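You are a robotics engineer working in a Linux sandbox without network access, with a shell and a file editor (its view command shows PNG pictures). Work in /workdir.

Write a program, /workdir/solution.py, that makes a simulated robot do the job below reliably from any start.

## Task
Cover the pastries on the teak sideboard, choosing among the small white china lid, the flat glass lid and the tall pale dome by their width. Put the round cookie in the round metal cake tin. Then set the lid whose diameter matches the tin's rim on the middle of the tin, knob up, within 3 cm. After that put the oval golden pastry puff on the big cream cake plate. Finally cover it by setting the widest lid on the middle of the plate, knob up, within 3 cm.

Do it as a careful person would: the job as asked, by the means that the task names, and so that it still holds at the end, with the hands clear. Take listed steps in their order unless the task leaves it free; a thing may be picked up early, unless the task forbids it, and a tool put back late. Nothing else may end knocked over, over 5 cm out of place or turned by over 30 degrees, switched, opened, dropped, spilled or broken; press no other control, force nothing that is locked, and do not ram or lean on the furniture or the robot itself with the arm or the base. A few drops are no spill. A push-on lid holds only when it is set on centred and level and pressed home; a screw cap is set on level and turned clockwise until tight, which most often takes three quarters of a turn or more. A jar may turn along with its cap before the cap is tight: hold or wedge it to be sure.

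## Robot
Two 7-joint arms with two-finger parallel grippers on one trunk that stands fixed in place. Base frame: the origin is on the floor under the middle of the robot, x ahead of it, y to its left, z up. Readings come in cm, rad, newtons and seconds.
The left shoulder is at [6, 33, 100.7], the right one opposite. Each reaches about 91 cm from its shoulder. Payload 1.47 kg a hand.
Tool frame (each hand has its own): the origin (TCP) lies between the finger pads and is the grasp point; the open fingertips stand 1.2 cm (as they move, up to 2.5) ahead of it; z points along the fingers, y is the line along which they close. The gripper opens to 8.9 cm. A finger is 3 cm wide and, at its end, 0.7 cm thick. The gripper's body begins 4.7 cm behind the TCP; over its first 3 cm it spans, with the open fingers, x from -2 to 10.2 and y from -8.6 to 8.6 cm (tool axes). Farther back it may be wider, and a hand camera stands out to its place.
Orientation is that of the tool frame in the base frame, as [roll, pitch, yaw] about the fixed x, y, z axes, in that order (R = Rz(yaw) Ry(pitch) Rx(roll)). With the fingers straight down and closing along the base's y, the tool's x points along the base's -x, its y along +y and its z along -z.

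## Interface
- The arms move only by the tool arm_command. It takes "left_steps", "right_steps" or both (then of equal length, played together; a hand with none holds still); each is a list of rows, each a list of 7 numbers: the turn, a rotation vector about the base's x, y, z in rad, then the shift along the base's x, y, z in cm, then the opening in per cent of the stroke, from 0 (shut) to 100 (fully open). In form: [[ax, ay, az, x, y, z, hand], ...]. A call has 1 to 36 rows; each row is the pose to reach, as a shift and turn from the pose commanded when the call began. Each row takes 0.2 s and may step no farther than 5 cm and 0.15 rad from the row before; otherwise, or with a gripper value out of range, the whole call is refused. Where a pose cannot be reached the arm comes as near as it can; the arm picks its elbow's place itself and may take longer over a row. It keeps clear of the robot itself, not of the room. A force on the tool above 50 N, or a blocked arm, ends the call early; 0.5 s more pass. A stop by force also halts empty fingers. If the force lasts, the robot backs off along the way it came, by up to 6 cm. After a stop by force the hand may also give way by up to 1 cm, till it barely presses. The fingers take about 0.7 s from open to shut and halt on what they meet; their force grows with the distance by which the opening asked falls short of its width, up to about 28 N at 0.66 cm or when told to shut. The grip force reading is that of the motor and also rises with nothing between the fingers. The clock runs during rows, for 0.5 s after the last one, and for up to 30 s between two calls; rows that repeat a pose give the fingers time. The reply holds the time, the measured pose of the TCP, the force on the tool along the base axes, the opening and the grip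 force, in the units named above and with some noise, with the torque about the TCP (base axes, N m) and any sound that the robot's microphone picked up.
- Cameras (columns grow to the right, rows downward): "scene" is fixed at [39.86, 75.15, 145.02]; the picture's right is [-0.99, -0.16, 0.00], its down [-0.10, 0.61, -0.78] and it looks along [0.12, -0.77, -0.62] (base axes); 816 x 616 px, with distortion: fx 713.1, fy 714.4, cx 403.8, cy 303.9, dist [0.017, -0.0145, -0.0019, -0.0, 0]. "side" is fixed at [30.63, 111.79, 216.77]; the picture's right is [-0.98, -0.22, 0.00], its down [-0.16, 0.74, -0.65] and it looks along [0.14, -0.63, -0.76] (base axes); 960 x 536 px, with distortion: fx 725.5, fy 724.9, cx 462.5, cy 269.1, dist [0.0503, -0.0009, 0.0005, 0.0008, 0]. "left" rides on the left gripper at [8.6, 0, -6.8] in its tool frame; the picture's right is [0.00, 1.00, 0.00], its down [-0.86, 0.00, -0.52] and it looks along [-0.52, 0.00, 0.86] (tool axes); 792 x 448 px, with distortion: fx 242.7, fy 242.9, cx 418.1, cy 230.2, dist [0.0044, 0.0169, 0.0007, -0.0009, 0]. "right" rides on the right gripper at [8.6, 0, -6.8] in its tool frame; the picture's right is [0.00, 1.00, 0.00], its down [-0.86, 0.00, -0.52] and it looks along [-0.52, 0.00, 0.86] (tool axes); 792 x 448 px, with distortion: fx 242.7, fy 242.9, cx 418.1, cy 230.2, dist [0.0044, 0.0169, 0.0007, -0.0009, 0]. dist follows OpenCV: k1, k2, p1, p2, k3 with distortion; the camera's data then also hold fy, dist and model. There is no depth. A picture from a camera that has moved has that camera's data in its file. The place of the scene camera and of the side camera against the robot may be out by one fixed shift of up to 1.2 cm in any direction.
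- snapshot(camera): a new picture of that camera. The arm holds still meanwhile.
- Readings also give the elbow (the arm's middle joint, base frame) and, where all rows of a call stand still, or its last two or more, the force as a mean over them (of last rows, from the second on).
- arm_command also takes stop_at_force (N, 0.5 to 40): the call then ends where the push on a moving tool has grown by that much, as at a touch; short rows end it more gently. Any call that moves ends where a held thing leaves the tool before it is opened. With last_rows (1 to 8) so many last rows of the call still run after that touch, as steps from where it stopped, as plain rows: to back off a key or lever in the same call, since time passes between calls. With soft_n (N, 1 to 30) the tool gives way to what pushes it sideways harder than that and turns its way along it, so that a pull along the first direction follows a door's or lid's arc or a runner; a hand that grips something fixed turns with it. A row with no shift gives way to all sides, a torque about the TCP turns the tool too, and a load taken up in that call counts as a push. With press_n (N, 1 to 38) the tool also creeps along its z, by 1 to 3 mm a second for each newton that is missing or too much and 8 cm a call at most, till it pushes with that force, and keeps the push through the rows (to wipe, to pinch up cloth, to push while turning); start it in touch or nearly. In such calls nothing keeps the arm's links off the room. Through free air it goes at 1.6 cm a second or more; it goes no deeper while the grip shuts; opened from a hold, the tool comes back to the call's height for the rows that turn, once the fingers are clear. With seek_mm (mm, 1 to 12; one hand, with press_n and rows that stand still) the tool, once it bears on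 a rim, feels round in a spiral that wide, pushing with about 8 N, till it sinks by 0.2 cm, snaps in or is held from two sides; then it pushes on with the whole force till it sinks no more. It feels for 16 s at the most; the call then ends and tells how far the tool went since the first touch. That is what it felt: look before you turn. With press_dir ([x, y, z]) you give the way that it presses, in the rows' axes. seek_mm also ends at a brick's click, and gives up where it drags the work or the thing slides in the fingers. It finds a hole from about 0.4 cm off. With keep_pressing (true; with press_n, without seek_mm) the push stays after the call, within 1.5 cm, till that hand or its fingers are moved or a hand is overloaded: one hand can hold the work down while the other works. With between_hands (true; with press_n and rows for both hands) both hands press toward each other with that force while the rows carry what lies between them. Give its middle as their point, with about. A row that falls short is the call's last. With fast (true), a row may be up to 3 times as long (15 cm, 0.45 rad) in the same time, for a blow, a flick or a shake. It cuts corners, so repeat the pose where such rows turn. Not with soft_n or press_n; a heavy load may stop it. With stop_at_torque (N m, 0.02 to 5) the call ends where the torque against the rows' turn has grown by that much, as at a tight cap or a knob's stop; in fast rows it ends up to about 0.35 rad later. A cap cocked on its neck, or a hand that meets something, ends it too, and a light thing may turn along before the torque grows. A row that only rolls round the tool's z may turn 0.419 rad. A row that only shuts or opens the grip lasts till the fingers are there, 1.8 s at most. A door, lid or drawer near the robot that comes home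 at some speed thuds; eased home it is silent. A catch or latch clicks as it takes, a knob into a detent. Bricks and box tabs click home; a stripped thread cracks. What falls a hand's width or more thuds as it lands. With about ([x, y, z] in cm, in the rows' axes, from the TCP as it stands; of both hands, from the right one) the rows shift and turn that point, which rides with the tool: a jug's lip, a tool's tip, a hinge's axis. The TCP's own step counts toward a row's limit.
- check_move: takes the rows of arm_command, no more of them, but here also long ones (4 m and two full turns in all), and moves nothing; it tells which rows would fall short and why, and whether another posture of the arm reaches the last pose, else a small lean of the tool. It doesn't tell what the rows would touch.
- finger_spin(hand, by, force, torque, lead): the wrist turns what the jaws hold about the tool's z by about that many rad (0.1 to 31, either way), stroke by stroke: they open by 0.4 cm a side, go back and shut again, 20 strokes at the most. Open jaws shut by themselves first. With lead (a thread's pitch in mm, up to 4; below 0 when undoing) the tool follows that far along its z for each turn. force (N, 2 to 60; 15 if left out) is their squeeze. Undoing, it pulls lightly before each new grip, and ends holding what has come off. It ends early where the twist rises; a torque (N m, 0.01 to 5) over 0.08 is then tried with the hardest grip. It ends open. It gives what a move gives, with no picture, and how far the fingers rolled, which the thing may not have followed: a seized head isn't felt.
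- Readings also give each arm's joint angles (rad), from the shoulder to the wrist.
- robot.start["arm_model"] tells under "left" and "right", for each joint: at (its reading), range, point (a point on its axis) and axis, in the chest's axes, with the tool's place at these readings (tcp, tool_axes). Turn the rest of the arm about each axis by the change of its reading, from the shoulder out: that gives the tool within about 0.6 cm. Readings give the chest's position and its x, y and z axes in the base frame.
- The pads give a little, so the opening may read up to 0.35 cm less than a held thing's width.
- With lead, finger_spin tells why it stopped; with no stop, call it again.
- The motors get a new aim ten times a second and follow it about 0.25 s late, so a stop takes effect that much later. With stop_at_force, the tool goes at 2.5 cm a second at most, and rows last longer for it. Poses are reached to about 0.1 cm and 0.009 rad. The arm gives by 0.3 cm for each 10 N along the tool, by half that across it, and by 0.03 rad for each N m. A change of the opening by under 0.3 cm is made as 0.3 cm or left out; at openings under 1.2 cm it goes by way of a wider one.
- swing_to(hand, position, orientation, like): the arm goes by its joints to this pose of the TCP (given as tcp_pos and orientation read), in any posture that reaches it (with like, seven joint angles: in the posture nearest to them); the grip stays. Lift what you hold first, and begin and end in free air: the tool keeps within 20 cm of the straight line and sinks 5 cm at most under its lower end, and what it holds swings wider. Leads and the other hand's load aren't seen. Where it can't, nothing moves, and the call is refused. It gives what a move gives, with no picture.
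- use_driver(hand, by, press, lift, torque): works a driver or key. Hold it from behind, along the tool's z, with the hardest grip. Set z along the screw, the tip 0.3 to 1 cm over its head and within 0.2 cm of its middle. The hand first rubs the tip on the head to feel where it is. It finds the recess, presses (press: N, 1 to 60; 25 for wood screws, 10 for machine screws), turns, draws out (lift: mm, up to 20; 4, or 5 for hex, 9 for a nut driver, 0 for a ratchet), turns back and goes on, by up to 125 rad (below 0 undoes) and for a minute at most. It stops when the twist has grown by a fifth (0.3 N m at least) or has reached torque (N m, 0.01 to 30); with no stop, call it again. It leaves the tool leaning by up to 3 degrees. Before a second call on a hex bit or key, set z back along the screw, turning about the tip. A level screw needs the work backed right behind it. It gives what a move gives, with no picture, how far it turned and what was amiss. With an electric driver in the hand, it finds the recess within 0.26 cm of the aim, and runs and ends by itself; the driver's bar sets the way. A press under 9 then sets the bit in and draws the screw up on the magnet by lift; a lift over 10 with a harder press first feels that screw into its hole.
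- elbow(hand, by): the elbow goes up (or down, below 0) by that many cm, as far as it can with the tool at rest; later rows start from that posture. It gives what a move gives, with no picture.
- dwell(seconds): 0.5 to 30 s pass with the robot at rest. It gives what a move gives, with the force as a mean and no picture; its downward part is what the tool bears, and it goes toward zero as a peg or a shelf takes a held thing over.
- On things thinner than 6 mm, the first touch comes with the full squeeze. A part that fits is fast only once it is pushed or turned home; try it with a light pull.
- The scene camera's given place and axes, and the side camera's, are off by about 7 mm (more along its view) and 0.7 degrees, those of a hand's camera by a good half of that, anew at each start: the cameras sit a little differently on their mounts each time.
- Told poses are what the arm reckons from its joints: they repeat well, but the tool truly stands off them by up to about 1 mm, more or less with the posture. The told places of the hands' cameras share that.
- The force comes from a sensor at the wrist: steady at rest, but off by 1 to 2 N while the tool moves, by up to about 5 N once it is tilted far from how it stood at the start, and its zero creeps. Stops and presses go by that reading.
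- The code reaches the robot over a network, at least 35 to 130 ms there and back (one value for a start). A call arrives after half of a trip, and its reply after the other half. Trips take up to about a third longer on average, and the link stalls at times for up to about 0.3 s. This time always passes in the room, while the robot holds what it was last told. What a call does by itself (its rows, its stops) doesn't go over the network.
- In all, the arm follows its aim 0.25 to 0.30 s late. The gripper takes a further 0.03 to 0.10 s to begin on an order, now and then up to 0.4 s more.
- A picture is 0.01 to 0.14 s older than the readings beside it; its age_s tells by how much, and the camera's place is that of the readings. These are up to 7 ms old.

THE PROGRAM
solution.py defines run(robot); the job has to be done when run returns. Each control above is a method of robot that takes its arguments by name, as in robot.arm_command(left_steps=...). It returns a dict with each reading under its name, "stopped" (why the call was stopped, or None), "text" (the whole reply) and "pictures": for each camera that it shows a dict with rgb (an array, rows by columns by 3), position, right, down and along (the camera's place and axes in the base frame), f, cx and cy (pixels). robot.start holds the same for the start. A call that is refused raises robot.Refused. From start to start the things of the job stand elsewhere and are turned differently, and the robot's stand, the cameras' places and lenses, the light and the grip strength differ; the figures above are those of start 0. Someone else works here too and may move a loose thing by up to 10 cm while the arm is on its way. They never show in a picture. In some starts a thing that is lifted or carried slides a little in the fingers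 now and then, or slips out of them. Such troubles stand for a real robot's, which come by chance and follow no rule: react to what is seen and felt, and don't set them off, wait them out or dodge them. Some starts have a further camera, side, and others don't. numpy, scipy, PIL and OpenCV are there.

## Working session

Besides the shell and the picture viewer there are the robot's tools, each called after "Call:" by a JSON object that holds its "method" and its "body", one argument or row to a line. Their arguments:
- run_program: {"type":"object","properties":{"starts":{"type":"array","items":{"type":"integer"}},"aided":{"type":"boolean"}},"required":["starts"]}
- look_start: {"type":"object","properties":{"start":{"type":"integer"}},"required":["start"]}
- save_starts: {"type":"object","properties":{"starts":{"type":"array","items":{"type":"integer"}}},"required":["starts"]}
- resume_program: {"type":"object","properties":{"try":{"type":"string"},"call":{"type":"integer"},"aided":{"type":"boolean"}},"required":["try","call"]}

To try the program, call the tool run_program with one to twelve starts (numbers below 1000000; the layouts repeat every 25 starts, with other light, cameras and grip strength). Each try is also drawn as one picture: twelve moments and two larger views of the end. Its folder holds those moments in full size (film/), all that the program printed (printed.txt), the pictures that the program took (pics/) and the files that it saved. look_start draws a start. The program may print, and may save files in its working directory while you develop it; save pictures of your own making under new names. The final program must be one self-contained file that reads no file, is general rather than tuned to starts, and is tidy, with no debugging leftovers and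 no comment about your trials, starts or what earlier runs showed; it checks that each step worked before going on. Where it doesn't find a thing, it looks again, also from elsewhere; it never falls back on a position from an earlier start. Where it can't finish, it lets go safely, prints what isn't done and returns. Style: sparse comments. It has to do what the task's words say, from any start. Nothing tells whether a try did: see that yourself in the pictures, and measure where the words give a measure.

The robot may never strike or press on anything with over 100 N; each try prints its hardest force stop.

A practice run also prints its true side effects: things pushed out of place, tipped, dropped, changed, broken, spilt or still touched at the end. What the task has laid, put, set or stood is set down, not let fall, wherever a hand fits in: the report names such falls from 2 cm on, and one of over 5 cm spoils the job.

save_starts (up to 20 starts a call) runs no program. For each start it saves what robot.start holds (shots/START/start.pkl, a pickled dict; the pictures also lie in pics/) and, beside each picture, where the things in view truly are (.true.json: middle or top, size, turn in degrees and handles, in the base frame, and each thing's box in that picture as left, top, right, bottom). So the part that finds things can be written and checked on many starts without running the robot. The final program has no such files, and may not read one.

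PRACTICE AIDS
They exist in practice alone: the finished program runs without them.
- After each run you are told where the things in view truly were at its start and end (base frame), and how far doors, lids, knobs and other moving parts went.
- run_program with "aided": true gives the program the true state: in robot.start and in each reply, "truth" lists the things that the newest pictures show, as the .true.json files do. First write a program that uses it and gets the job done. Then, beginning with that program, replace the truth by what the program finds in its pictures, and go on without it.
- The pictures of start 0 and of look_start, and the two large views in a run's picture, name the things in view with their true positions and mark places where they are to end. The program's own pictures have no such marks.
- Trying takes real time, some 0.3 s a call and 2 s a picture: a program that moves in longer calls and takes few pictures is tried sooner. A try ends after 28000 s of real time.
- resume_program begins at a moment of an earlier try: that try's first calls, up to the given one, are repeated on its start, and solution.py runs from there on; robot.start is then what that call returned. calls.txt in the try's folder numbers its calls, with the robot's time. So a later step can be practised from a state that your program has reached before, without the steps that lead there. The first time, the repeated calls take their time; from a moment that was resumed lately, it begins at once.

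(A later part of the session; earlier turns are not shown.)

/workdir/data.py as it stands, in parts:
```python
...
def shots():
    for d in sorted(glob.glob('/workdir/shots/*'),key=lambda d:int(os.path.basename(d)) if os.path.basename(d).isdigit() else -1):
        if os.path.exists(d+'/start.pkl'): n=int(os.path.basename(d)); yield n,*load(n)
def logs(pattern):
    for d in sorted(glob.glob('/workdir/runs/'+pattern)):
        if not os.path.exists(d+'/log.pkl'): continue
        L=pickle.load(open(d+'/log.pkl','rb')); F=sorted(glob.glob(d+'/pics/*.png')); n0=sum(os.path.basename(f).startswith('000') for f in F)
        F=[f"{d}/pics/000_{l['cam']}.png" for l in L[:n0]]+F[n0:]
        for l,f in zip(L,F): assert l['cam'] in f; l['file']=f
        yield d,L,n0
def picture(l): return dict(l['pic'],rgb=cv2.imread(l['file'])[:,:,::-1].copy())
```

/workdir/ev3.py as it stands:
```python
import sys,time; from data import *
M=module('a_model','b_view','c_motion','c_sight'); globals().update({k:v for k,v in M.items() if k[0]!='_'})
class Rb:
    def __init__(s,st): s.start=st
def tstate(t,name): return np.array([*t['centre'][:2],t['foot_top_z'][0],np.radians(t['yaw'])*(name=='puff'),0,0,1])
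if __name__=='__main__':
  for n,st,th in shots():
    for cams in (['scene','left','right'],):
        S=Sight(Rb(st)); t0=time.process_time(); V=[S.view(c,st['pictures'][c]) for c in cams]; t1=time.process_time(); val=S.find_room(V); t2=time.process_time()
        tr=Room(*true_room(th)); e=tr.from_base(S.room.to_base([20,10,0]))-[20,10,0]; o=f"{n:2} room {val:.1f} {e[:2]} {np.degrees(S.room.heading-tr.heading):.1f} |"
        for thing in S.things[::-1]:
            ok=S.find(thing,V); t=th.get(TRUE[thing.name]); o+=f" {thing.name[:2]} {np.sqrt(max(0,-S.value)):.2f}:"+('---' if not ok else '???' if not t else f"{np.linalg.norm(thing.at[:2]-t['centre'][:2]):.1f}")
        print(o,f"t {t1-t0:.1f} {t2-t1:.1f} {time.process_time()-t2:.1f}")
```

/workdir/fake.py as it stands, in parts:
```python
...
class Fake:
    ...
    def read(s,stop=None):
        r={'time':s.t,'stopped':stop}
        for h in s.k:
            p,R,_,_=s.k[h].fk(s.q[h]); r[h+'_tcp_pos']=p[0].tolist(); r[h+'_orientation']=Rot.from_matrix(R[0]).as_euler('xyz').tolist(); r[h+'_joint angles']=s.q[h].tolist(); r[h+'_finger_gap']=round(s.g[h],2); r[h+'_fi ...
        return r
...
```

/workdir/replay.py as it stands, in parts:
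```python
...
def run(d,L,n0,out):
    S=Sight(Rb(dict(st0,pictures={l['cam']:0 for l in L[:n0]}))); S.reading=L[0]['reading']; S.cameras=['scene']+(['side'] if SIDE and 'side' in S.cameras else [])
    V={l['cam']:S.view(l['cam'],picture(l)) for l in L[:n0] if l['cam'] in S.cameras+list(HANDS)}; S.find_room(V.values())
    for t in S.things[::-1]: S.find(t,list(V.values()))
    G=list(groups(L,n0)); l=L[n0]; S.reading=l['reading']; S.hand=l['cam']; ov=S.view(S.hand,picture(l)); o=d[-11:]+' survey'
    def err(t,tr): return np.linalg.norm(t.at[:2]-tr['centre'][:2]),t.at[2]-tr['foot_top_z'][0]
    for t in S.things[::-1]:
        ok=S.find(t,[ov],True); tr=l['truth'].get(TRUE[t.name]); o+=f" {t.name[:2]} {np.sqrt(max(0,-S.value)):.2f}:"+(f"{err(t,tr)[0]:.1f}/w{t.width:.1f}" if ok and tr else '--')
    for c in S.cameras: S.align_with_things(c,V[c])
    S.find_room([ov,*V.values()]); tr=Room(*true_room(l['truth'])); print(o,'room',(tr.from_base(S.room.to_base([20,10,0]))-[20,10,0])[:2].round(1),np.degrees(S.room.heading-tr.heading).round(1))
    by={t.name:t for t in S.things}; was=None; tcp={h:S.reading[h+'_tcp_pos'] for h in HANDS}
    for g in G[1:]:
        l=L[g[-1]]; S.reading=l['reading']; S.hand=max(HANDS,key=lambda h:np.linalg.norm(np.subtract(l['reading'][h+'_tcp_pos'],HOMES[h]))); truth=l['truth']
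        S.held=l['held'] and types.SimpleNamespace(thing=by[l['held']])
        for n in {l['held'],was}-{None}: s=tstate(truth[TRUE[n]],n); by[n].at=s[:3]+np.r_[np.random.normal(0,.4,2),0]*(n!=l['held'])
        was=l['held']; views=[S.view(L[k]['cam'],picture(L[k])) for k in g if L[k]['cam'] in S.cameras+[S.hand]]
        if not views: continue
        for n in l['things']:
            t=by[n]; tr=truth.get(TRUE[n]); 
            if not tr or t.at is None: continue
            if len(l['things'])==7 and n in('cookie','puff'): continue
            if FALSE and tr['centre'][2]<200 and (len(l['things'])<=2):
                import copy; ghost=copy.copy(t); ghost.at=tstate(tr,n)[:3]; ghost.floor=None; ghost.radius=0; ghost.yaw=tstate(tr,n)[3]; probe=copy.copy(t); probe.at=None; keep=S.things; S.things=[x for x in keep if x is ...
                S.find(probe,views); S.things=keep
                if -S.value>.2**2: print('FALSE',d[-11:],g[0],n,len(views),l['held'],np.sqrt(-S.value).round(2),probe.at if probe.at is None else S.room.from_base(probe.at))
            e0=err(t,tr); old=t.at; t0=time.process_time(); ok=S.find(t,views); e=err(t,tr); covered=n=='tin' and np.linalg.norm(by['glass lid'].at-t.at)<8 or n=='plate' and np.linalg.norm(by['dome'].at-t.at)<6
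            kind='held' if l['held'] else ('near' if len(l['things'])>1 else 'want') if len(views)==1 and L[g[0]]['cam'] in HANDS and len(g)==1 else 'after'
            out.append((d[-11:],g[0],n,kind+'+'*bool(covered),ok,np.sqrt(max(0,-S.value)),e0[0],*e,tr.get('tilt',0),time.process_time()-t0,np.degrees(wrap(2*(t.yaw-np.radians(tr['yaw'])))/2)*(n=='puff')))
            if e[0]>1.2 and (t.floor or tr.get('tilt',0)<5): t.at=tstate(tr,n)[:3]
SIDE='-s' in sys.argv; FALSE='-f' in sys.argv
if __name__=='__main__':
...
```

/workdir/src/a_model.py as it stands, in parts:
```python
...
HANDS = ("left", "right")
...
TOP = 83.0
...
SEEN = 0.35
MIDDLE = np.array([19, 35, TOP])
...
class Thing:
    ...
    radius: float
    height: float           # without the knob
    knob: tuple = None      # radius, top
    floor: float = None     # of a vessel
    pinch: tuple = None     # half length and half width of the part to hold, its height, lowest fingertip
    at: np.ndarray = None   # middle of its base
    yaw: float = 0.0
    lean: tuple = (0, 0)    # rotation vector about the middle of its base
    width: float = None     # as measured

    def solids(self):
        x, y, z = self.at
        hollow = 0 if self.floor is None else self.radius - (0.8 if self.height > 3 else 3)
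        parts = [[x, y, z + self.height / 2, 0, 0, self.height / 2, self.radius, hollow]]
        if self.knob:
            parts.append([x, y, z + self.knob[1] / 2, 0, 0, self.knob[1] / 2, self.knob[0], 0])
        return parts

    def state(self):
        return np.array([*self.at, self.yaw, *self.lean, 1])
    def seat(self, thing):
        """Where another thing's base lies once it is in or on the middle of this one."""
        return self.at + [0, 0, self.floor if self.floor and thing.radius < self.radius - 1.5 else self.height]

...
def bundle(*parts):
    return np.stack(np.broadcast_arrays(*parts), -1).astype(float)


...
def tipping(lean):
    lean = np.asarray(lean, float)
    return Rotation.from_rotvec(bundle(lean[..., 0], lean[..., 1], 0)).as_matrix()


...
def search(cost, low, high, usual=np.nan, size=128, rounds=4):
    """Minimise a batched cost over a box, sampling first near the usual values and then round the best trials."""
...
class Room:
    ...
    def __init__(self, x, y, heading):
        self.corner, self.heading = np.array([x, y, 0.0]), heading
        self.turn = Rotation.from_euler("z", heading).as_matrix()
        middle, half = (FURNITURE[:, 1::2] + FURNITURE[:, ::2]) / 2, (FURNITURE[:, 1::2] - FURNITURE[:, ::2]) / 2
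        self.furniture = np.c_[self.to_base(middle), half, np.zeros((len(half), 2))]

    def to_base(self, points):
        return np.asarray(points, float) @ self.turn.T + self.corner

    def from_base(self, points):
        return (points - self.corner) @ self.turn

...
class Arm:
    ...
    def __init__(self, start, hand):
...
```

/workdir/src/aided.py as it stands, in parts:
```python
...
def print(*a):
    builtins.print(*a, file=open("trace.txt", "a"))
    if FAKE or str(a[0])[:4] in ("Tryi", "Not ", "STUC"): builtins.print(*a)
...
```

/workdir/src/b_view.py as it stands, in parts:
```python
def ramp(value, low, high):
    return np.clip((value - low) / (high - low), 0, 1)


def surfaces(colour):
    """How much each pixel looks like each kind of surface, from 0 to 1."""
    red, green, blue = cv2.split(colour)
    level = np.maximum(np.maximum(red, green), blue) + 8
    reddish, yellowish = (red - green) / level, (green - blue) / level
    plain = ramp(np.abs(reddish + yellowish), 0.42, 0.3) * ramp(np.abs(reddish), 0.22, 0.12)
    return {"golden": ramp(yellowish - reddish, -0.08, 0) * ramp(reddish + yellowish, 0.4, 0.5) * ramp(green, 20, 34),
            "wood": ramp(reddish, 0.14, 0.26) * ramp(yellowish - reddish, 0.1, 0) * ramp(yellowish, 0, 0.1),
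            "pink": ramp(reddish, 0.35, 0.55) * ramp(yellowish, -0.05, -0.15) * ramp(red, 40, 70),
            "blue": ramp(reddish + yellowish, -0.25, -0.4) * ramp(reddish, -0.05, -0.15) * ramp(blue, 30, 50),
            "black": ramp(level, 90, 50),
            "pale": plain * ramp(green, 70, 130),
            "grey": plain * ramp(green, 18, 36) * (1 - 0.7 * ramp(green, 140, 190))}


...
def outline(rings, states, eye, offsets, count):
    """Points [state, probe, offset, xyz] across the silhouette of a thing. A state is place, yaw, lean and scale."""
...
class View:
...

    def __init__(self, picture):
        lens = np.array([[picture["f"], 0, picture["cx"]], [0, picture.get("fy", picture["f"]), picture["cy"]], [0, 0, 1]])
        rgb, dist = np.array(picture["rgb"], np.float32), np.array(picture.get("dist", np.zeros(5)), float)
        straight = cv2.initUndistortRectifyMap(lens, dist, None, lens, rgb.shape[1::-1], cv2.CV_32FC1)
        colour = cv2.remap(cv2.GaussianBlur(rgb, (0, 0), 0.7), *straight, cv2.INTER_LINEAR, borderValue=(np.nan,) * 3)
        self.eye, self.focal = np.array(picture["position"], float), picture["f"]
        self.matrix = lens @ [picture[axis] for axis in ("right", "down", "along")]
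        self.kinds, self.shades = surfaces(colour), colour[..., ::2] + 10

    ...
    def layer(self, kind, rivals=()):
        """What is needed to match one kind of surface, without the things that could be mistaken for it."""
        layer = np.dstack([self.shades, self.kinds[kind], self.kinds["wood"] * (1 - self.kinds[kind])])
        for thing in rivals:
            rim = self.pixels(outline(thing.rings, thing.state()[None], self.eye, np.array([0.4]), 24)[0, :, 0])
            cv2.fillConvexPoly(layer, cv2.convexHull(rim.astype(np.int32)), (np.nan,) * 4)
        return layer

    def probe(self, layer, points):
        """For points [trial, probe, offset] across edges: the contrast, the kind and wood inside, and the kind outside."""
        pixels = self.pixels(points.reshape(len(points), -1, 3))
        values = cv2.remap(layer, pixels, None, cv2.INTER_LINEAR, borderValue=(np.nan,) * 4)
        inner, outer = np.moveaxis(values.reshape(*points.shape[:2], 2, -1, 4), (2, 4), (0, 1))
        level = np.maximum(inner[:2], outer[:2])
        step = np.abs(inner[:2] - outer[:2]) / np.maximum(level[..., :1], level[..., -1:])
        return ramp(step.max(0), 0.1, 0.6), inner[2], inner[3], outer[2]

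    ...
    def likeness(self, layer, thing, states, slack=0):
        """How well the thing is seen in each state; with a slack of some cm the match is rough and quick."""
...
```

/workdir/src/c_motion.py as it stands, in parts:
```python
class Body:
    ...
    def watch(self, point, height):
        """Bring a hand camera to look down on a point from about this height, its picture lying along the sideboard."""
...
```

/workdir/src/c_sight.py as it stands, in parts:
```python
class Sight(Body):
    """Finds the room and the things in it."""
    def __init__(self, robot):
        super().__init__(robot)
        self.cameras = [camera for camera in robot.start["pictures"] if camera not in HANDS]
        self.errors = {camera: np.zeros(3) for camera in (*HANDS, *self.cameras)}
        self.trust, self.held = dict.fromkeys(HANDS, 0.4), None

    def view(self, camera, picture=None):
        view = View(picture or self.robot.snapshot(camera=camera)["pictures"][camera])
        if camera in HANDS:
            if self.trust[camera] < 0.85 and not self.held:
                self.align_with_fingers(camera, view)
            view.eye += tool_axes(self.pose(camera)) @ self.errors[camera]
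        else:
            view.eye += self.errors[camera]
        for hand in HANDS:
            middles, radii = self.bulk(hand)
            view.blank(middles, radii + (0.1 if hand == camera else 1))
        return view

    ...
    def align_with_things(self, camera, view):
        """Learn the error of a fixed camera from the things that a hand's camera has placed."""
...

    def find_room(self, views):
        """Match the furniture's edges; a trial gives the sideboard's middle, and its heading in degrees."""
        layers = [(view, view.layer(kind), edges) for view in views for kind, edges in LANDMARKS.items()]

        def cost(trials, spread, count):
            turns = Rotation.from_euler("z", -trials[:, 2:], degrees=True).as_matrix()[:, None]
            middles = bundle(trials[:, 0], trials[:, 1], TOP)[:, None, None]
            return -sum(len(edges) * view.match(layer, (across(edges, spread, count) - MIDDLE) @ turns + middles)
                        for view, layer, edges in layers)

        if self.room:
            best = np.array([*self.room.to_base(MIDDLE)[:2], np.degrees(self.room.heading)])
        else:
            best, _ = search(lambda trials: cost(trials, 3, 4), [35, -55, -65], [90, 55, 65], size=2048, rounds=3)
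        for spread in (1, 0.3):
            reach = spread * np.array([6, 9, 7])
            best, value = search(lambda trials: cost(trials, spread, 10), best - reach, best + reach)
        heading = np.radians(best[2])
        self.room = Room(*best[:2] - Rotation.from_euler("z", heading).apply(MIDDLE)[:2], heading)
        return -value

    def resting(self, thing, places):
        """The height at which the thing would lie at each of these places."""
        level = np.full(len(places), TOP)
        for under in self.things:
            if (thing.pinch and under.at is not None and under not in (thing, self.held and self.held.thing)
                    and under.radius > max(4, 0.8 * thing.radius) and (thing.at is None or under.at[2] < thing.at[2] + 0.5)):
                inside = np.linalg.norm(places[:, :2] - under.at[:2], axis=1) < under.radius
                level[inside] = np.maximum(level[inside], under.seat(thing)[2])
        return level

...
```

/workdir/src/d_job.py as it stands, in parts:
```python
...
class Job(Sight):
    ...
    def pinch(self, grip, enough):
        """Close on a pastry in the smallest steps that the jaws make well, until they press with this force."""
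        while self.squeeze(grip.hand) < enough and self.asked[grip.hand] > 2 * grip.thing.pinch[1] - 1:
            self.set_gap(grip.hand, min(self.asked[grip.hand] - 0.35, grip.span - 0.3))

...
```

View /workdir/m.png

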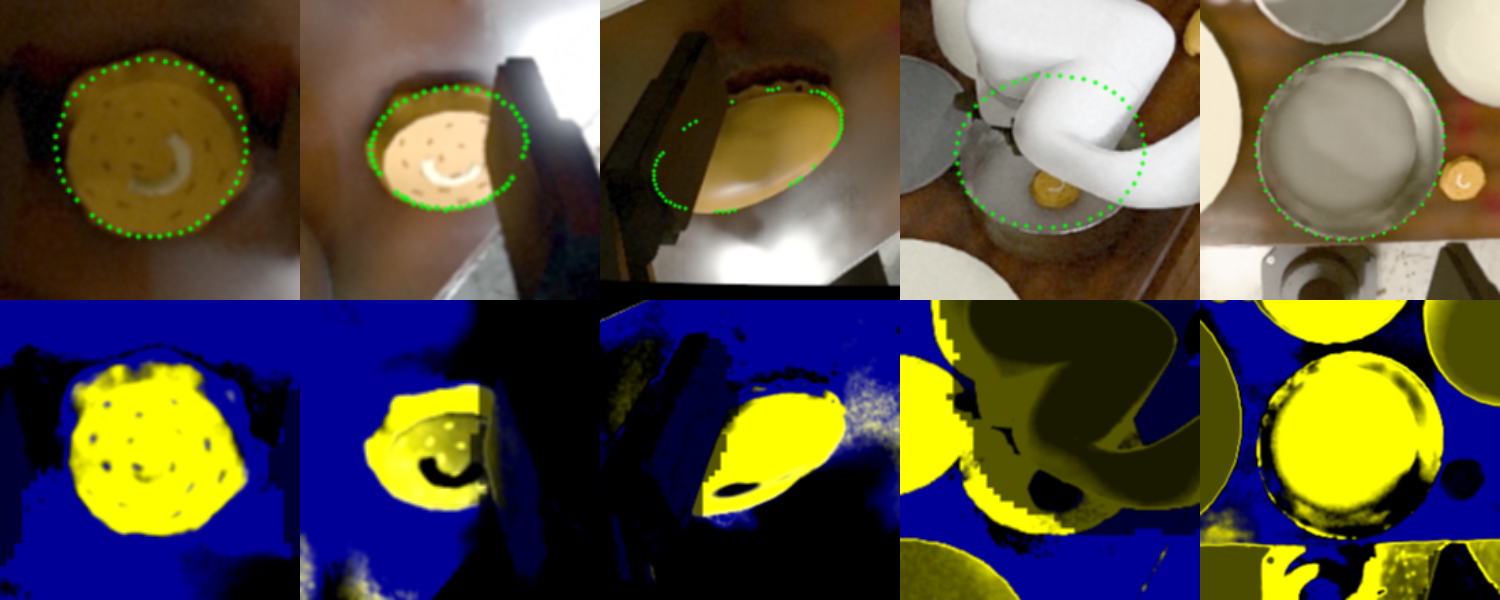

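```bash
cd /workdir; cat > wb.py <<'E'
from ev3 import *
R={}
for n,st,th in shots():
    for c,p in st['pictures'].items():
        x=p['rgb'][::4,::4].reshape(-1,3).astype(float); m=x.max(1); k=(m>70)&(m<235)&(x.min(1)>.62*m); w=np.median(x[k]/x[k,1:2],0)
        R.setdefault('hand' if c in HANDS else c,[]).append([w[0],w[2],k.mean()])
for c,A in R.items(): A=np.array(A); print(c,len(A),'R/G',np.percentile(A[:,0],[0,10,50,90,100]),'B/G',np.percentile(A[:,1],[0,10,50,90,100]),'share',A[:,2].min())
E
python wb.py
```

```text
scene 30 R/G [0.97 0.98 1.02 1.07 1.07] B/G [0.86 0.89 0.92 0.95 1.01] share 0.29908326967150495
hand 60 R/G [0.94 0.97 1.03 1.07 1.13] B/G [0.87 0.89 0.92 0.97 1.02] share 0.30271464646464646
side 30 R/G [0.96 0.99 1.02 1.08 1.11] B/G [0.85 0.88 0.92 0.95 1.03] share 0.3849502487562189
```

```bash
cd /workdir; python - <<'E'
s=open('src/b_view.py').read()
s=s.replace('''def surfaces(colour):''','''def white_balance(picture):
    """Gains that take a camera's colour cast off the room's plain surfaces, leaving the warm light."""
    pixels = np.array(picture["rgb"][::4, ::4], float).reshape(-1, 3)
    level = pixels.max(1)
    plain = pixels[(level > 70) & (level < 235) & (pixels.min(1) > 0.62 * level)]
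    return np.float32([1.02, 1, 0.93] / np.median(plain / plain[:, 1:2], axis=0) if len(plain) > 500 else [1, 1, 1])


def surfaces(colour):''')
s=s.replace("ramp(np.abs(reddish + yellowish), 0.42, 0.3)","ramp(np.abs(reddish + yellowish), 0.46, 0.32)")
s=s.replace("ramp(reddish + yellowish, 0.4, 0.5) * ramp(green, 20, 34)","ramp(reddish + yellowish, 0.38, 0.48) * ramp(green, 12, 26)")
s=s.replace('''"wood": ramp(reddish, 0.14, 0.26) * ramp(yellowish - reddish, 0.1, 0) * ramp(yellowish, 0, 0.1),''','''"wood": ramp(reddish, 0.14, 0.26) * ramp(yellowish - reddish, 0.1, 0) * ramp(yellowish, 0, 0.1),''')
s=s.replace("def __init__(self, picture):","def __init__(self, picture, gains):").replace('np.array(picture["rgb"], np.float32), np','np.array(picture["rgb"], np.float32) * gains, np')
open('src/b_view.py','w').write(s)
s=open('src/c_sight.py').read()
s=s.replace('''        self.errors = {camera: np.zeros(3) for camera in (*HANDS, *self.cameras)}
        self.trust, self.held = dict.fromkeys(HANDS, 0.4), None
''','''        self.gains = {camera: white_balance(picture) for camera, picture in robot.start["pictures"].items()}
        self.errors = {camera: np.zeros(3) for camera in self.gains}
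        self.trust, self.held = dict.fromkeys(HANDS, 0.4), None
''').replace('["pictures"][camera])\n','["pictures"][camera], self.gains[camera])\n')
a=s.index('    def resting')
s=s[:a]+'''    def resting(self, thing, states):
        """The height at which the thing's base would lie in each state, borne by the sideboard or by other things."""
        angles = np.arange(17) * np.pi / 8
        feet = thing.radius * np.minimum(np.arange(17), 1)[:, None] * bundle(np.cos(angles), np.sin(angles), 0)
        feet = (feet if states[:, 4:6].any() else feet[:1]) @ tipping(states[:, 4:6]).swapaxes(1, 2)
        ground = np.full(feet.shape[:2], TOP)
        for under in self.things:
            if (thing.pinch and under.at is not None and under not in (thing, self.held and self.held.thing)
                    and under.radius > max(4, 0.8 * thing.radius) and (thing.at is None or under.at[2] < thing.at[2] + 0.5)):
                inside = np.linalg.norm(states[:, None, :2] + feet[..., :2] - under.at[:2], axis=-1) < under.radius - 0.4
                ground[inside] = np.maximum(ground[inside], under.seat(thing)[2])
        return (ground - feet[..., 2]).max(1)

    def guesses(self, thing):
        """Level states spread over the sideboard, or round the thing's last place, and their spacing."""
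        step = 0.6 + 0.1 * thing.radius
        yaws = np.arange(0, np.pi, np.pi / 4 if any(shift for shift, _, _ in thing.rings) else np.pi)
        depth, along, yaw = (part.ravel() for part in np.meshgrid(np.arange(2, 46, step), np.arange(0, 88, step), yaws))
        states = np.c_[self.room.to_base(bundle(depth, along, 0)), bundle(yaw, 0, 0, 1)]
        if not thing.lost:
            states = states[np.linalg.norm(states[:, :2] - thing.at[:2], axis=1) < 16]
        return states, np.array([step, step, 0, 0.4 * (len(yaws) > 1), 0, 0, 0])

    def find(self, thing, views, measure=False):
        """Update where the thing lies, and if asked its width; False if it is not seen."""
        rivals = [item for item in self.things if item is not thing and not item.lost and not item.floor
                  and ((item.colour == "golden") == (thing.colour == "golden") or self.held and item is self.held.thing)]
        layers = [view.layer(thing.colour, rivals) for view in views]

        def placed(trials):
            return np.c_[trials[:, :2], trials[:, 2] + self.resting(thing, trials), trials[:, 3:]]

        def cost(trials, slack=0):
            states = placed(trials)
            seen = np.array([view.likeness(layer, thing, states, slack) for view, layer in zip(views, layers)])
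            return 0.02 * trials[:, 2] ** 2 - (seen * np.abs(seen)).sum(0)

        def refined(trial):
            reach = 1.3 * spacing + [0, 0, 0, 0, 0, 0, 0.08 * measure] + trial[4:6].any() * np.array([0, 0, 1.5, 0, 0.15, 0.15, 0])
            return search(cost, trial - reach, trial + reach, trial, size=24 * np.count_nonzero(reach), rounds=6)

        trials, spacing = self.guesses(thing)
        last = None if thing.at is None else thing.state() * [1, 1, 0, 1, 1, 1, 1]
        fits = [] if last is None else [refined(last)]
        if not fits or fits[0][1] > -0.3 * len(views) or thing.fallen:
            rough = cost(trials, 0.7 * spacing[0])
            for _ in range(3):
                peak = trials[rough.argmin()]
                rough[np.linalg.norm(trials[:, :2] - peak[:2], axis=1) < 2.5 * spacing[0]] = np.inf
                fits.append(refined(peak))
        if thing.fallen and thing.knob:
            reach = np.array([12, 12, 0, 0, 0.7, 0.7, 0])
            leaning, value = refined(search(lambda trials: cost(trials, 0.8), last - reach, last + reach, size=512, rounds=6)[0])
            fits += [(leaning, 0.85 * value)] * (np.hypot(*leaning[4:6]) > 0.07)
        best, value = min(fits, key=lambda fit: fit[1])
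        self.value = value
        if thing.floor and not thing.lost and not measure and value > 1.5 * cost(last[None])[0] - SEEN ** 2:
            return True
        if value > -SEEN ** 2:
            return False
        state = placed(best[None])[0]
        thing.at, thing.yaw, thing.lean, thing.lost = state[:3], state[3], tuple(state[4:6]), False
        if measure:
            thing.width = 2 * thing.rings[0][1] * state[6]
        return True

    def views(self):
        return [self.view(camera) for camera in (self.hand, *self.cameras)]

    def seek(self, thing, measure=False):
        """Look for a thing over the whole sideboard, from one place after another."""
        thing.lost = True
        stations = [] if thing.at is None else [np.append(self.room.from_base(thing.at)[:2], TOP)]
        for station in stations + [MIDDLE + shift for shift in ([0, 0, 0], [0, -20, 0], [0, 25, 0], [12, -5, 0])]:
            try:
                self.watch(self.room.to_base(station), 34)
            except Stuck:
                continue
            if self.find(thing, self.views(), measure):
                return True
        return False

    def survey(self):
        """Find the room and the things in the first pictures, then measure them from above."""
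        first = {camera: self.view(camera, picture) for camera, picture in self.robot.start["pictures"].items()}
        self.find_room(first.values())
        for thing in reversed(self.things):
            self.find(thing, first.values())
        middle = np.mean([thing.at for thing in self.things if thing.floor and not thing.lost] or [self.room.to_base(MIDDLE)], 0)
        self.hand = min(HANDS, key=lambda hand: np.linalg.norm(middle - self.arms[hand].points[0]))
        self.watch(self.room.to_base(MIDDLE), 38)
        above = self.view(self.hand)
        missing = [thing for thing in reversed(self.things) if not self.find(thing, [above], measure=True)]
        for camera in self.cameras:
            self.align_with_things(camera, first[camera])
        self.find_room([above, *first.values()])
        for thing in missing:
            self.seek(thing, measure=True)
'''
open('src/c_sight.py','w').write(s)
s=open('src/a_model.py').read()
s=s.replace("    width: float = None     # as measured\n","    width: float = None     # as measured\n    lost: bool = True       # its place is not to be trusted\n    fallen: bool = False    # it has slipped from the fingers, and may lean on something\n")
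open('src/a_model.py','w').write(s)
s=open('replay.py').read()
s=s.replace("pictures={l['cam']:0 for l in L[:n0]}","pictures={l['cam']:picture(l) for l in L[:n0]}").replace("probe.at=None;","probe.at=None; probe.lost=True;")
s=s.replace("        was=l['held'];","        if was and not l['held']: by[was].fallen=truth[TRUE[was]].get('tilt',0)>3 or FALL\n        was=l['held'];").replace("FALSE='-f' in sys.argv","FALSE='-f' in sys.argv; FALL='-a' in sys.argv")
s=s.replace("            kind='held'","            if t.fallen and t.knob: print('FALLEN',d[-11:],g[0],n,len(views),ok,np.sqrt(max(0,-S.value)).round(2),'mid',t.at+tipping(t.lean)@[0,0,t.knob[1]/2],'lean',np.degrees(t.lean),'true',tr['centre'],tr['tilt'])\n            t.fallen=False\n            kind='held'")
open('replay.py','w').write(s)
E
sed -i 's/def find_room(self, views):/def find_room(self, views):/' src/c_sight.py
export OMP_NUM_THREADS=1 OPENBLAS_NUM_THREADS=1; python replay.py '00[79]_*' -f -a > r1.txt; grep -v "FALSE\|survey" r1.txt | cut -c1-170; grep FALSE r1.txt | grep -v "None$" | cut -c7- | head -30; grep survey r1.txt | cut -c1-200 | head -5
```

```text
007_start27 survey do 0.69:0.1/w20.6 gl 0.67:0.3/w19.0 ch 1.00:0.3/w8.2 pl 1.00:0.3/w27.9 ti 0.68:0.1/w18.0 pu 0.94:0.1/w4.3 co 0.95:0.2/w4.8 room [-0.1 -0. ] -0.3Traceback (most recent call last):
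  File "/workdir/replay.py", line 44, in <module>
    for d,L,n0 in logs(sys.argv[1]): run(d,L,n0,out)
                                     ~~~^^^^^^^^^^^^
  File "/workdir/replay.py", line 33, in run
    S.find(probe,views); S.things=keep
    ~~~~~~^^^^^^^^^^^^^
  File "sol", line 662, in find
TypeError: unsupported operand type(s) for -: 'NoneType' and 'float'
```

```bash
cd /workdir; sed -i 's/probe.lost=True;/probe.lost=True; probe.fallen=False;/' replay.py
export OMP_NUM_THREADS=1 OPENBLAS_NUM_THREADS=1; python replay.py '00[79]_*' -f -a > r1.txt; grep -v "FALSE\|survey" r1.txt | cut -c1-170; grep FALSE r1.txt | grep -v "None$" | cut -c7- | head -30
```

```text
Traceback (most recent call last):
  File "/workdir/replay.py", line 44, in <module>
    for d,L,n0 in logs(sys.argv[1]): run(d,L,n0,out)
                                     ~~~^^^^^^^^^^^^
  File "/workdir/replay.py", line 35, in run
    e0=err(t,tr); old=t.at; t0=time.process_time(); ok=S.find(t,views); e=err(t,tr); covered=n=='tin' and np.linalg.norm(by['glass lid'].at-t.at)<8 or n=='plate' and np.linalg.norm(by['dome'].at-t.at)<6
                                                       ~~~~~~^^^^^^^^^
  File "sol", line 663, in find
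TypeError: can't multiply sequence by non-int of type 'numpy.bool'
```

```bash
cd /workdir; python - <<'E'
s=open('src/c_sight.py').read()
s=s.replace("""            fits += [(leaning, 0.85 * value)] * (np.hypot(*leaning[4:6]) > 0.07)
""","""            if np.hypot(*leaning[4:6]) > 0.07:
                fits.append((leaning, 0.85 * value))
""")
open('src/c_sight.py','w').write(s)
E
export OMP_NUM_THREADS=1 OPENBLAS_NUM_THREADS=1; python replay.py '00[79]_*' -f -a > r1.txt; grep -v "FALSE\|survey" r1.txt | cut -c1-170; grep FALSE r1.txt | grep -v "None$" | cut -c7- | head -30
```

```text
FALLEN 007_start27 31 glass lid 1 True 0.79 mid [64.17 -0.2  91.2 ] lean [0. 0.] true [64.0, -0.2, 91.2] 0
FALLEN 007_start27 55 dome 2 True 0.72 mid [67.45 25.53 92.63] lean [1.62 9.83] true [68.2, 25.0, 90.5] 0
FALLEN 007_start47 29 glass lid 1 True 0.8 mid [58.96  0.21 91.2 ] lean [0. 0.] true [58.9, 0.1, 91.2] 0
FALLEN 007_start47 55 dome 2 True 0.7 mid [63.14 26.1  92.38] lean [-2.61  9.86] true [63.0, 25.1, 90.5] 0
FALLEN 009_start29 38 glass lid 2 True 0.96 mid [58.97  0.13 91.2 ] lean [0. 0.] true [59.0, 0.0, 91.2] 0
FALLEN 009_start29 68 dome 2 True 0.73 mid [62.15 24.98 92.39] lean [ 6.5  -4.83] true [63.1, 25.0, 90.5] 0
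FALLEN 009_start35 39 glass lid 2 True 0.91 mid [ 45.2  -38.36  91.2 ] lean [0. 0.] true [45.0, -38.2, 91.2] 0
FALLEN 009_start35 65 dome 2 True 0.58 mid [ 44.77 -44.22  92.92] lean [15.53 -0.07] true [44.6, -44.2, 93.3] 28
FALLEN 009_start44 32 glass lid 2 True 0.69 mid [69.31 -0.03 91.2 ] lean [0. 0.] true [69.1, -0.1, 91.2] 0
FALLEN 009_start44 62 dome 2 True 0.6 mid [72.8  25.09 90.65] lean [0. 0.] true [72.9, 24.9, 90.5] 0
FALLEN 009_start46 32 glass lid 2 True 0.96 mid [54.22 -5.02 91.2 ] lean [0. 0.] true [54.0, -5.0, 91.2] 0
FALLEN 009_start46 58 dome 2 True 0.72 mid [57.52 20.03 92.82] lean [ 3.92 14.53] true [58.1, 20.0, 90.5] 0
china lid after   n 11 seen  10 score [0.42 0.52 0.84] err [0.22 0.46 0.48] yaw 0.0 t 0.2
cookie    after   n  7 seen   6 score [0.78 0.84 0.97] err [0.12 0.2  0.25] yaw 0.0 t 0.2
cookie    near    n 26 seen   8 score [0.39 0.64 0.81] err [0.07 0.26 0.31] yaw 0.0 t 0.1
cookie    want    n 46 seen  41 score [0.49 0.69 0.82] err [0.11 0.31 0.4 ] yaw 0.0 t 0.1
dome      after   n 14 seen  14 score [0.5  0.6  0.67] err [0.26 1.94 2.27] yaw 0.0 t 0.3
dome      near    n 22 seen  11 score [0.36 0.37 0.51] err [0.21 0.35 0.49] yaw 0.0 t 0.1
dome      want    n 14 seen  14 score [0.56 0.59 0.65] err [0.19 0.35 0.38] yaw 0.0 t 0.0
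glass lid after   n 25 seen  25 score [0.6  0.65 0.77] err [0.16 0.26 0.4 ] yaw 0.0 t 0.5
glass lid near    n 20 seen   7 score [0.71 0.74 0.77] err [0.11 0.23 0.24] yaw 0.0 t 0.2
glass lid want    n 21 seen  21 score [0.64 0.64 0.72] err [0.13 0.2  0.22] yaw 0.0 t 0.2
plate     after   n 15 seen  15 score [0.84 0.96 1.04] err [0.22 0.29 0.3 ] yaw 0.0 t 0.1
plate     after+  n 12 seen  12 score [0.28 0.29 0.67] err [0.2  0.33 0.33] yaw 0.0 t 0.2
plate     held    n 22 seen  22 score [0.28 0.62 0.94] err [0.21 0.33 0.33] yaw 0.0 t 0.2
plate     near    n 15 seen  15 score [0.01 0.22 0.29] err [0.22 0.32 0.35] yaw 0.0 t 0.1
puff      after   n  4 seen   4 score [0.7  0.71 0.8 ] err [0.1  0.2  0.22] yaw 1.0 t 0.3
puff      near    n 11 seen  11 score [0.69 0.83 0.91] err [0.15 0.19 0.26] yaw 6.0 t 0.0
puff      want    n 18 seen  18 score [0.42 0.64 0.85] err [0.14 0.27 0.29] yaw 5.0 t 0.1
tin       after   n 19 seen  19 score [0.24 0.5  0.54] err [0.34 0.34 0.34] yaw 0.0 t 0.2
tin       after+  n 13 seen  13 score [0.   0.   0.03] err [0.12 0.2  0.21] yaw 0.0 t 0.2
tin       held    n 26 seen  26 score [0.15 0.21 0.45] err [0.15 0.21 0.34] yaw 0.0 t 0.2
tin       near    n 14 seen  14 score [0.03 0.07 0.18] err [0.19 0.34 0.34] yaw 0.0 t 0.1
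tin       near+   n 13 seen  13 score [0.02 0.03 0.1 ] err [0.28 0.28 0.28] yaw 0.0 t 0.1
('007_start27', 55, 'dome', 'after', True) [0.72 0.57 2.   2.28 0.  ]
('007_start27', 58, 'dome', 'after', True) [0.78 0.   1.8  2.23 0.  ]
('007_start47', 31, 'puff', 'want', True) [0.42 6.74 0.1  0.   0.  ]
('007_start47', 55, 'dome', 'after', True) [0.7  0.35 1.2  1.94 0.  ]
('007_start47', 58, 'dome', 'after', True) [0.73 0.   0.95 1.9  0.  ]
('009_start29', 7, 'cookie', 'want', True) [0.49 5.73 0.16 0.   0.  ]
('009_start29', 68, 'dome', 'after', True) [0.73 0.18 0.82 2.   0.  ]
('009_start46', 58, 'dome', 'after', True) [0.72 0.48 2.27 2.59 0.  ]
007_start27 43 puff 1 None 0.38 [ 9.48 39.9  83.  ]
009_start35 54 puff 2 None 0.41 [34.35 58.39 83.  ]
009_start35 65 dome 2 None 0.42 [16.65 59.11 84.1 ]
009_start35 70 dome 2 None 0.42 [16.65 59.11 84.1 ]
009_start35 75 dome 2 None 0.42 [16.65 59.11 84.1 ]
009_start35 80 dome 2 None 0.42 [16.66 59.12 84.1 ]
009_start35 85 dome 2 None 0.42 [16.65 59.11 84.1 ]
009_start35 90 dome 2 None 0.43 [16.65 59.11 84.1 ]
009_start35 95 dome 2 None 0.42 [16.65 59.11 84.1 ]
009_start35 100 dome 2 None 0.42 [16.65 59.11 84.1 ]
009_start35 105 dome 2 None 0.42 [16.65 59.11 84.1 ]
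```

```bash
cd /workdir; python - <<'E'
s=open('src/b_view.py').read()
a=s.index('        return ramp(step.max(0)')
s=s[:a]+'''        return step.max(0), inner[2], inner[3], outer[2]

    def match(self, layer, points):
        """From 1 where the kind of surface ends at these edges, to below 0 where bare wood shows instead."""
        contrast, own, wood, _ = self.probe(layer, points)
        return np.nan_to_num(ramp(contrast, 0.1, 0.6) * own - 0.7 * wood).mean((1, 2))

    def likeness(self, layer, thing, states, slack=0):
        """How well the thing is seen in each state; with a slack of some cm the match is rough and quick."""
        pixel = np.linalg.norm(states[:, :3].mean(0) - self.eye) / self.focal

        def points(rings, count):
            spread = np.array([slack]) if slack else max(1.5 * pixel, 0.06 + 0.017 * rings[0][1]) * np.array([1, 2.5])
            return outline(rings, states, self.eye, np.r_[-spread, spread], count // 3 if slack else count)

        rim = self.match(layer, points(thing.rings, 48))
        if not thing.knob:
            return rim
        radius, top = thing.knob
        if thing.colour == "grey":      # a dark knob on glass
            contrast, glass, _, around = self.probe(layer, points([(0, radius, thing.pinch[2])], 24))
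            return 0.6 * rim + 0.4 * np.nan_to_num(ramp(contrast, 0.1, 0.6) * around - glass).mean((1, 2))
        contrast, own, _, around = self.probe(layer, points([(0, radius, top)], 24))
        return 0.8 * rim + 0.4 * np.nan_to_num(ramp(contrast, 0.02, 0.1) * own * around).mean((1, 2))
'''
open('src/b_view.py','w').write(s)
s=open('src/c_sight.py').read()
a=s.index('    def resting'); b=s.index('    def guesses')
s=s[:a]+'''    def resting(self, thing, trials):
        """The states in which the thing comes to rest at these places: level, or leaning on another thing.

        The heights and leans of the trials are corrections to a leaning state.
        """
        rests, radius = np.zeros((len(trials), 7)), thing.radius
        for under in self.things:
            if (thing.pinch and not under.lost and under not in (thing, self.held and self.held.thing)
                    and under.radius > max(4, 0.8 * radius) and (thing.at is None or under.at[2] < thing.at[2] + 0.5)):
                x, y = (under.at[:2] - trials[:, :2]).T
                away, rise = np.hypot(x, y) + 1e-6, under.seat(thing)[2] - TOP
                hollow = thing.height > 3
                pivot = (away ** 2 + radius ** 2 - under.radius ** 2) / (2 * away) if hollow else away - under.radius
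                slope = np.where(pivot < 0, 0, np.minimum(rise / (radius + np.abs(pivot)), 0.8))
                height, angle = np.where(pivot < 0, rise, radius * slope), np.arcsin(slope)
                higher = (pivot < (0.9 * radius if thing.knob else 0)) & (height > rests[:, 2])
                rests[higher] = bundle(0, 0, height, 0, angle * y / away, -angle * x / away, 0)[higher]
        states = trials + rests + [0, 0, TOP, 0, 0, 0, 0]
        level = np.hypot(rests[:, 4], rests[:, 5]) == 0
        states[level] -= trials[level] * [0, 0, 1, 0, 1, 1, 0]
        return states

'''+s[b:]
a=s.index('        def placed(trials)'); b=s.index('        best, value = min(fits')
s=s[:a]+'''        def cost(trials, slack=0):
            states = self.resting(thing, trials)
            seen = np.array([view.likeness(layer, thing, states, slack) for view, layer in zip(views, layers)])
            return ((trials * [0, 0, 0.1, 0, 1, 1, 0]) ** 2).sum(1) - (seen * np.abs(seen)).sum(0)

        def refined(trial):
            leaning = self.resting(thing, trial[None])[0, 4:6].any()
            reach = 1.3 * spacing + np.array([0, 0, 2 * leaning, 0, 0.2 * leaning, 0.2 * leaning, 0.08 * measure])
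            return search(cost, trial - reach, trial + reach, trial, size=8 * np.count_nonzero(reach) ** 2 + 16, rounds=6)

        trials, spacing = self.guesses(thing)
        last = None if thing.at is None else thing.state() * [1, 1, 0, 1, 0, 0, 1]
        fits = [] if last is None else [refined(last)]
        if thing.lost or fits[0][1] > -0.3 * len(views):
            rough = cost(trials, 0.7 * spacing[0])
            for _ in range(3):
                peak = trials[rough.argmin()]
                rough[np.linalg.norm(trials[:, :2] - peak[:2], axis=1) < 2.5 * spacing[0]] = np.inf
                fits.append(refined(peak))
'''+s[b:]
s=s.replace("state = placed(best[None])[0]","state = self.resting(thing, best[None])[0]")
open('src/c_sight.py','w').write(s)
s=open('src/a_model.py').read()
s=s.replace("    fallen: bool = False    # it has slipped from the fingers, and may lean on something\n","")
open('src/a_model.py','w').write(s)
s=open('replay.py').read()
s=s.replace("if t.fallen and t.knob: print","if t.knob and (any(t.lean) or tr['tilt']>2): print")
open('replay.py','w').write(s)
E
export OMP_NUM_THREADS=1 OPENBLAS_NUM_THREADS=1; python replay.py '00[79]_*' -f > r1.txt; grep -v "FALSE\|survey" r1.txt | cut -c1-170 | grep -v "^cookie\|^tin\|^plate\|^puff"; grep FALSE r1.txt | grep -v "None$" | cut -c7- | head -30;  grep survey r1.txt | cut -c1-100 | head -3
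```

```text
FALLEN 009_start35 65 dome 2 True 0.37 mid [ 43.98 -44.61  89.55] lean [0. 0.] true [44.6, -44.2, 93.3] 28
FALLEN 009_start35 69 dome 1 True 0.83 mid [ 44.79 -44.3   93.36] lean [26.49 -1.  ] true [44.6, -44.2, 93.3] 28
FALLEN 009_start35 70 dome 2 True 0.81 mid [ 44.86 -44.26  93.25] lean [26.18 -0.72] true [44.7, -44.2, 93.3] 27
FALLEN 009_start35 74 dome 1 True 0.88 mid [ 44.82 -44.19  93.33] lean [25.1  -1.89] true [44.7, -44.2, 93.3] 27
FALLEN 009_start35 75 dome 2 True 0.83 mid [ 44.76 -44.28  93.2 ] lean [26.03 -1.66] true [44.7, -44.1, 93.3] 27
FALLEN 009_start35 79 dome 1 True 0.9 mid [ 44.8  -44.05  93.5 ] lean [26.02 -2.14] true [44.7, -44.1, 93.3] 27
FALLEN 009_start35 80 dome 2 True 0.89 mid [ 44.91 -44.14  93.26] lean [26.08 -0.73] true [44.7, -44.0, 93.3] 27
FALLEN 009_start35 84 dome 1 True 0.89 mid [ 44.77 -44.12  93.21] lean [25.35 -2.13] true [44.7, -44.0, 93.3] 27
FALLEN 009_start35 85 dome 2 True 0.88 mid [ 44.8  -44.07  93.29] lean [26.11 -1.97] true [44.7, -44.0, 93.3] 27
FALLEN 009_start35 89 dome 1 True 0.9 mid [ 44.83 -43.99  93.29] lean [24.89 -1.63] true [44.7, -43.9, 93.3] 27
FALLEN 009_start35 90 dome 2 True 0.89 mid [ 44.81 -44.06  93.16] lean [25.43 -2.39] true [44.7, -43.9, 93.3] 27
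FALLEN 009_start35 94 dome 1 True 0.91 mid [ 44.8  -44.03  93.26] lean [25.79 -1.8 ] true [44.7, -43.9, 93.3] 27
FALLEN 009_start35 95 dome 2 True 0.91 mid [ 44.73 -43.87  93.23] lean [26.1  -1.75] true [44.7, -43.7, 93.3] 27
FALLEN 009_start35 99 dome 1 True 0.91 mid [ 44.73 -43.79  93.29] lean [26.13 -1.36] true [44.7, -43.7, 93.3] 27
FALLEN 009_start35 100 dome 2 True 0.91 mid [ 44.78 -43.71  93.4 ] lean [26.41 -1.97] true [44.7, -43.7, 93.3] 27
FALLEN 009_start35 104 dome 1 True 0.91 mid [ 44.81 -43.79  93.31] lean [25.44 -2.14] true [44.7, -43.7, 93.3] 27
FALLEN 009_start35 105 dome 2 True 0.91 mid [ 44.72 -43.81  93.22] lean [25.37 -1.66] true [44.7, -43.6, 93.3] 27
china lid after   n 11 seen   9 score [0.56 0.61 0.92] err [0.24 0.47 0.54] yaw 0.0 t 0.2
dome      after   n 14 seen  14 score [0.5  0.55 0.75] err [0.22 0.3  0.32] yaw 0.0 t 0.6
dome      near    n 22 seen   8 score [0.4  0.41 0.64] err [0.19 0.38 0.48] yaw 0.0 t 0.3
dome      want    n 14 seen  14 score [0.5  0.6  0.73] err [0.09 0.17 0.26] yaw 0.0 t 0.1
glass lid after   n 25 seen  25 score [0.6  0.64 0.77] err [0.16 0.25 0.34] yaw 0.0 t 0.6
glass lid near    n 20 seen   7 score [0.67 0.69 0.73] err [0.12 0.25 0.3 ] yaw 0.0 t 0.4
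glass lid want    n 21 seen  21 score [0.53 0.58 0.65] err [0.12 0.2  0.22] yaw 0.0 t 0.2
('007_start44', 8, 'cookie', 'want', True) [0.45 0.03 0.13 0.   0.  ]
('007_start47', 31, 'puff', 'want', True) [0.38 6.73 0.09 0.   0.  ]
('009_start29', 7, 'cookie', 'want', True) [0.48 5.57 0.15 0.   0.  ]
('009_start44', 8, 'cookie', 'want', True) [0.43 0.06 0.13 0.   0.  ]
007_start27 43 puff 1 None 0.38 [ 9.57 39.86 83.  ]
009_start35 54 puff 2 None 0.39 [34.52 56.61 83.  ]
009_start35 65 dome 2 None 0.43 [15.62 27.45 86.85]
009_start35 70 dome 2 None 0.39 [15.66 27.85 87.41]
009_start35 75 dome 2 None 0.47 [15.59 27.91 87.54]
009_start35 80 dome 2 None 0.59 [15.64 28.08 87.38]
009_start35 85 dome 2 None 0.54 [15.5  27.88 87.25]
009_start35 90 dome 2 None 0.56 [15.53 28.03 87.29]
009_start35 95 dome 2 None 0.6 [15.31 28.23 87.32]
009_start35 100 dome 2 None 0.6 [15.32 28.19 87.27]
009_start35 105 dome 2 None 0.6 [15.21 28.15 87.31]
007_start27 survey do 0.76:0.1/w20.7 gl 0.67:0.2/w19.0 ch 0.97:0.5/w8.3 pl 1.00:0.3/w27.8 ti 0.68:0.
007_start29 survey do 0.59:0.3/w20.6 gl 0.76:0.2/w18.8 ch 0.91:0.4/w8.4 pl 0.97:0.2/w27.9 ti 0.64:0.
007_start35 survey do 0.81:0.1/w20.6 gl 0.70:0.3/w18.7 ch 0.96:-- pl 0.97:0.3/w27.7 ti 0.78:0.2/w18.
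```

```bash
cd /workdir; sed -i 's/0.06 + 0.017 \* rings/0.085 + 0.015 * rings/' src/b_view.py; cat > kn.py <<'E'
from replay import *
R={}
for d,L,n0 in logs('00[79]_*'):
    S=Sight(Rb(dict(st0,pictures={l['cam']:picture(l) for l in L[:n0]})))
    for i,l in enumerate(L[n0:],n0):
        if l['cam'] not in HANDS or l['held']: continue
        S.reading=l['reading']; v=None
        for t in S.things[5:]:
            tr=l['truth'].get(TRUE[t.name])
            if not tr or tr['tilt'] or t.name not in l['things']: continue
            s=tstate(tr,t.name)
            if np.linalg.norm(s[:3]-l['pic']['position'])>(25 if t.name!='dome' else 32): continue
            v=v or S.view(l['cam'],picture(l)); lay=v.layer(t.colour); r=np.array([.5,.5,0,0,0,0,0]); sp=np.array([.1,.25]); off=np.r_[-sp,sp]
            def kn(St,rings):
                c,own,_,ar=v.probe(lay,outline(rings,St,v.eye,off,24)); return np.nan_to_num(ramp(c,.1,.6)*ar-own if t.colour=='grey' else ramp(c,.02,.1)*own*ar).mean((1,2))
            b,_=search(lambda St:-v.match(lay,outline(t.rings,St,v.eye,off*1.5,48)),s-r,s+r,s,size=48); b=(b+s)/2
            St=b+np.array([[x,y,0,0,0,0,0] for x in(-.12,0,.12) for y in(-.12,0,.12)])
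            for rr in np.arange(-.3,.31,.1):
                for z in np.arange(-1.2,.61,.2):
                    q=(round(t.knob[0]+rr,2),round(t.knob[1]+z,2)); R.setdefault((t.name,*q),[]).append(kn(St,[(0,*q)]).max())
for n in('glass lid','dome'): print(n,[(k[1:],len(v),np.mean(v).round(2)) for k,v in sorted(R.items(),key=lambda kv:-np.mean(kv[1])) if k[0]==n][:5])
E
python kn.py x 2>&1 | sed 's/np.float64//g'
```

```text
glass lid [(((1.75), (4.4)), 30, np.float32(0.89)), (((1.85), (3.6)), 30, np.float32(0.87)), (((1.75), (4.6)), 30, np.float32(0.87)), (((1.85), (3.8)), 30, np.float32(0.87)), (((1.75), (4.2)), 30, np.float32(0.87))]
dome [(((1.2), (12.5)), 25, np.float32(0.3)), (((1.2), (12.7)), 25, np.float32(0.3)), (((1.2), (12.3)), 25, np.float32(0.3)), (((1.2), (12.1)), 25, np.float32(0.3)), (((1.2), (12.9)), 25, np.float32(0.29))]
```

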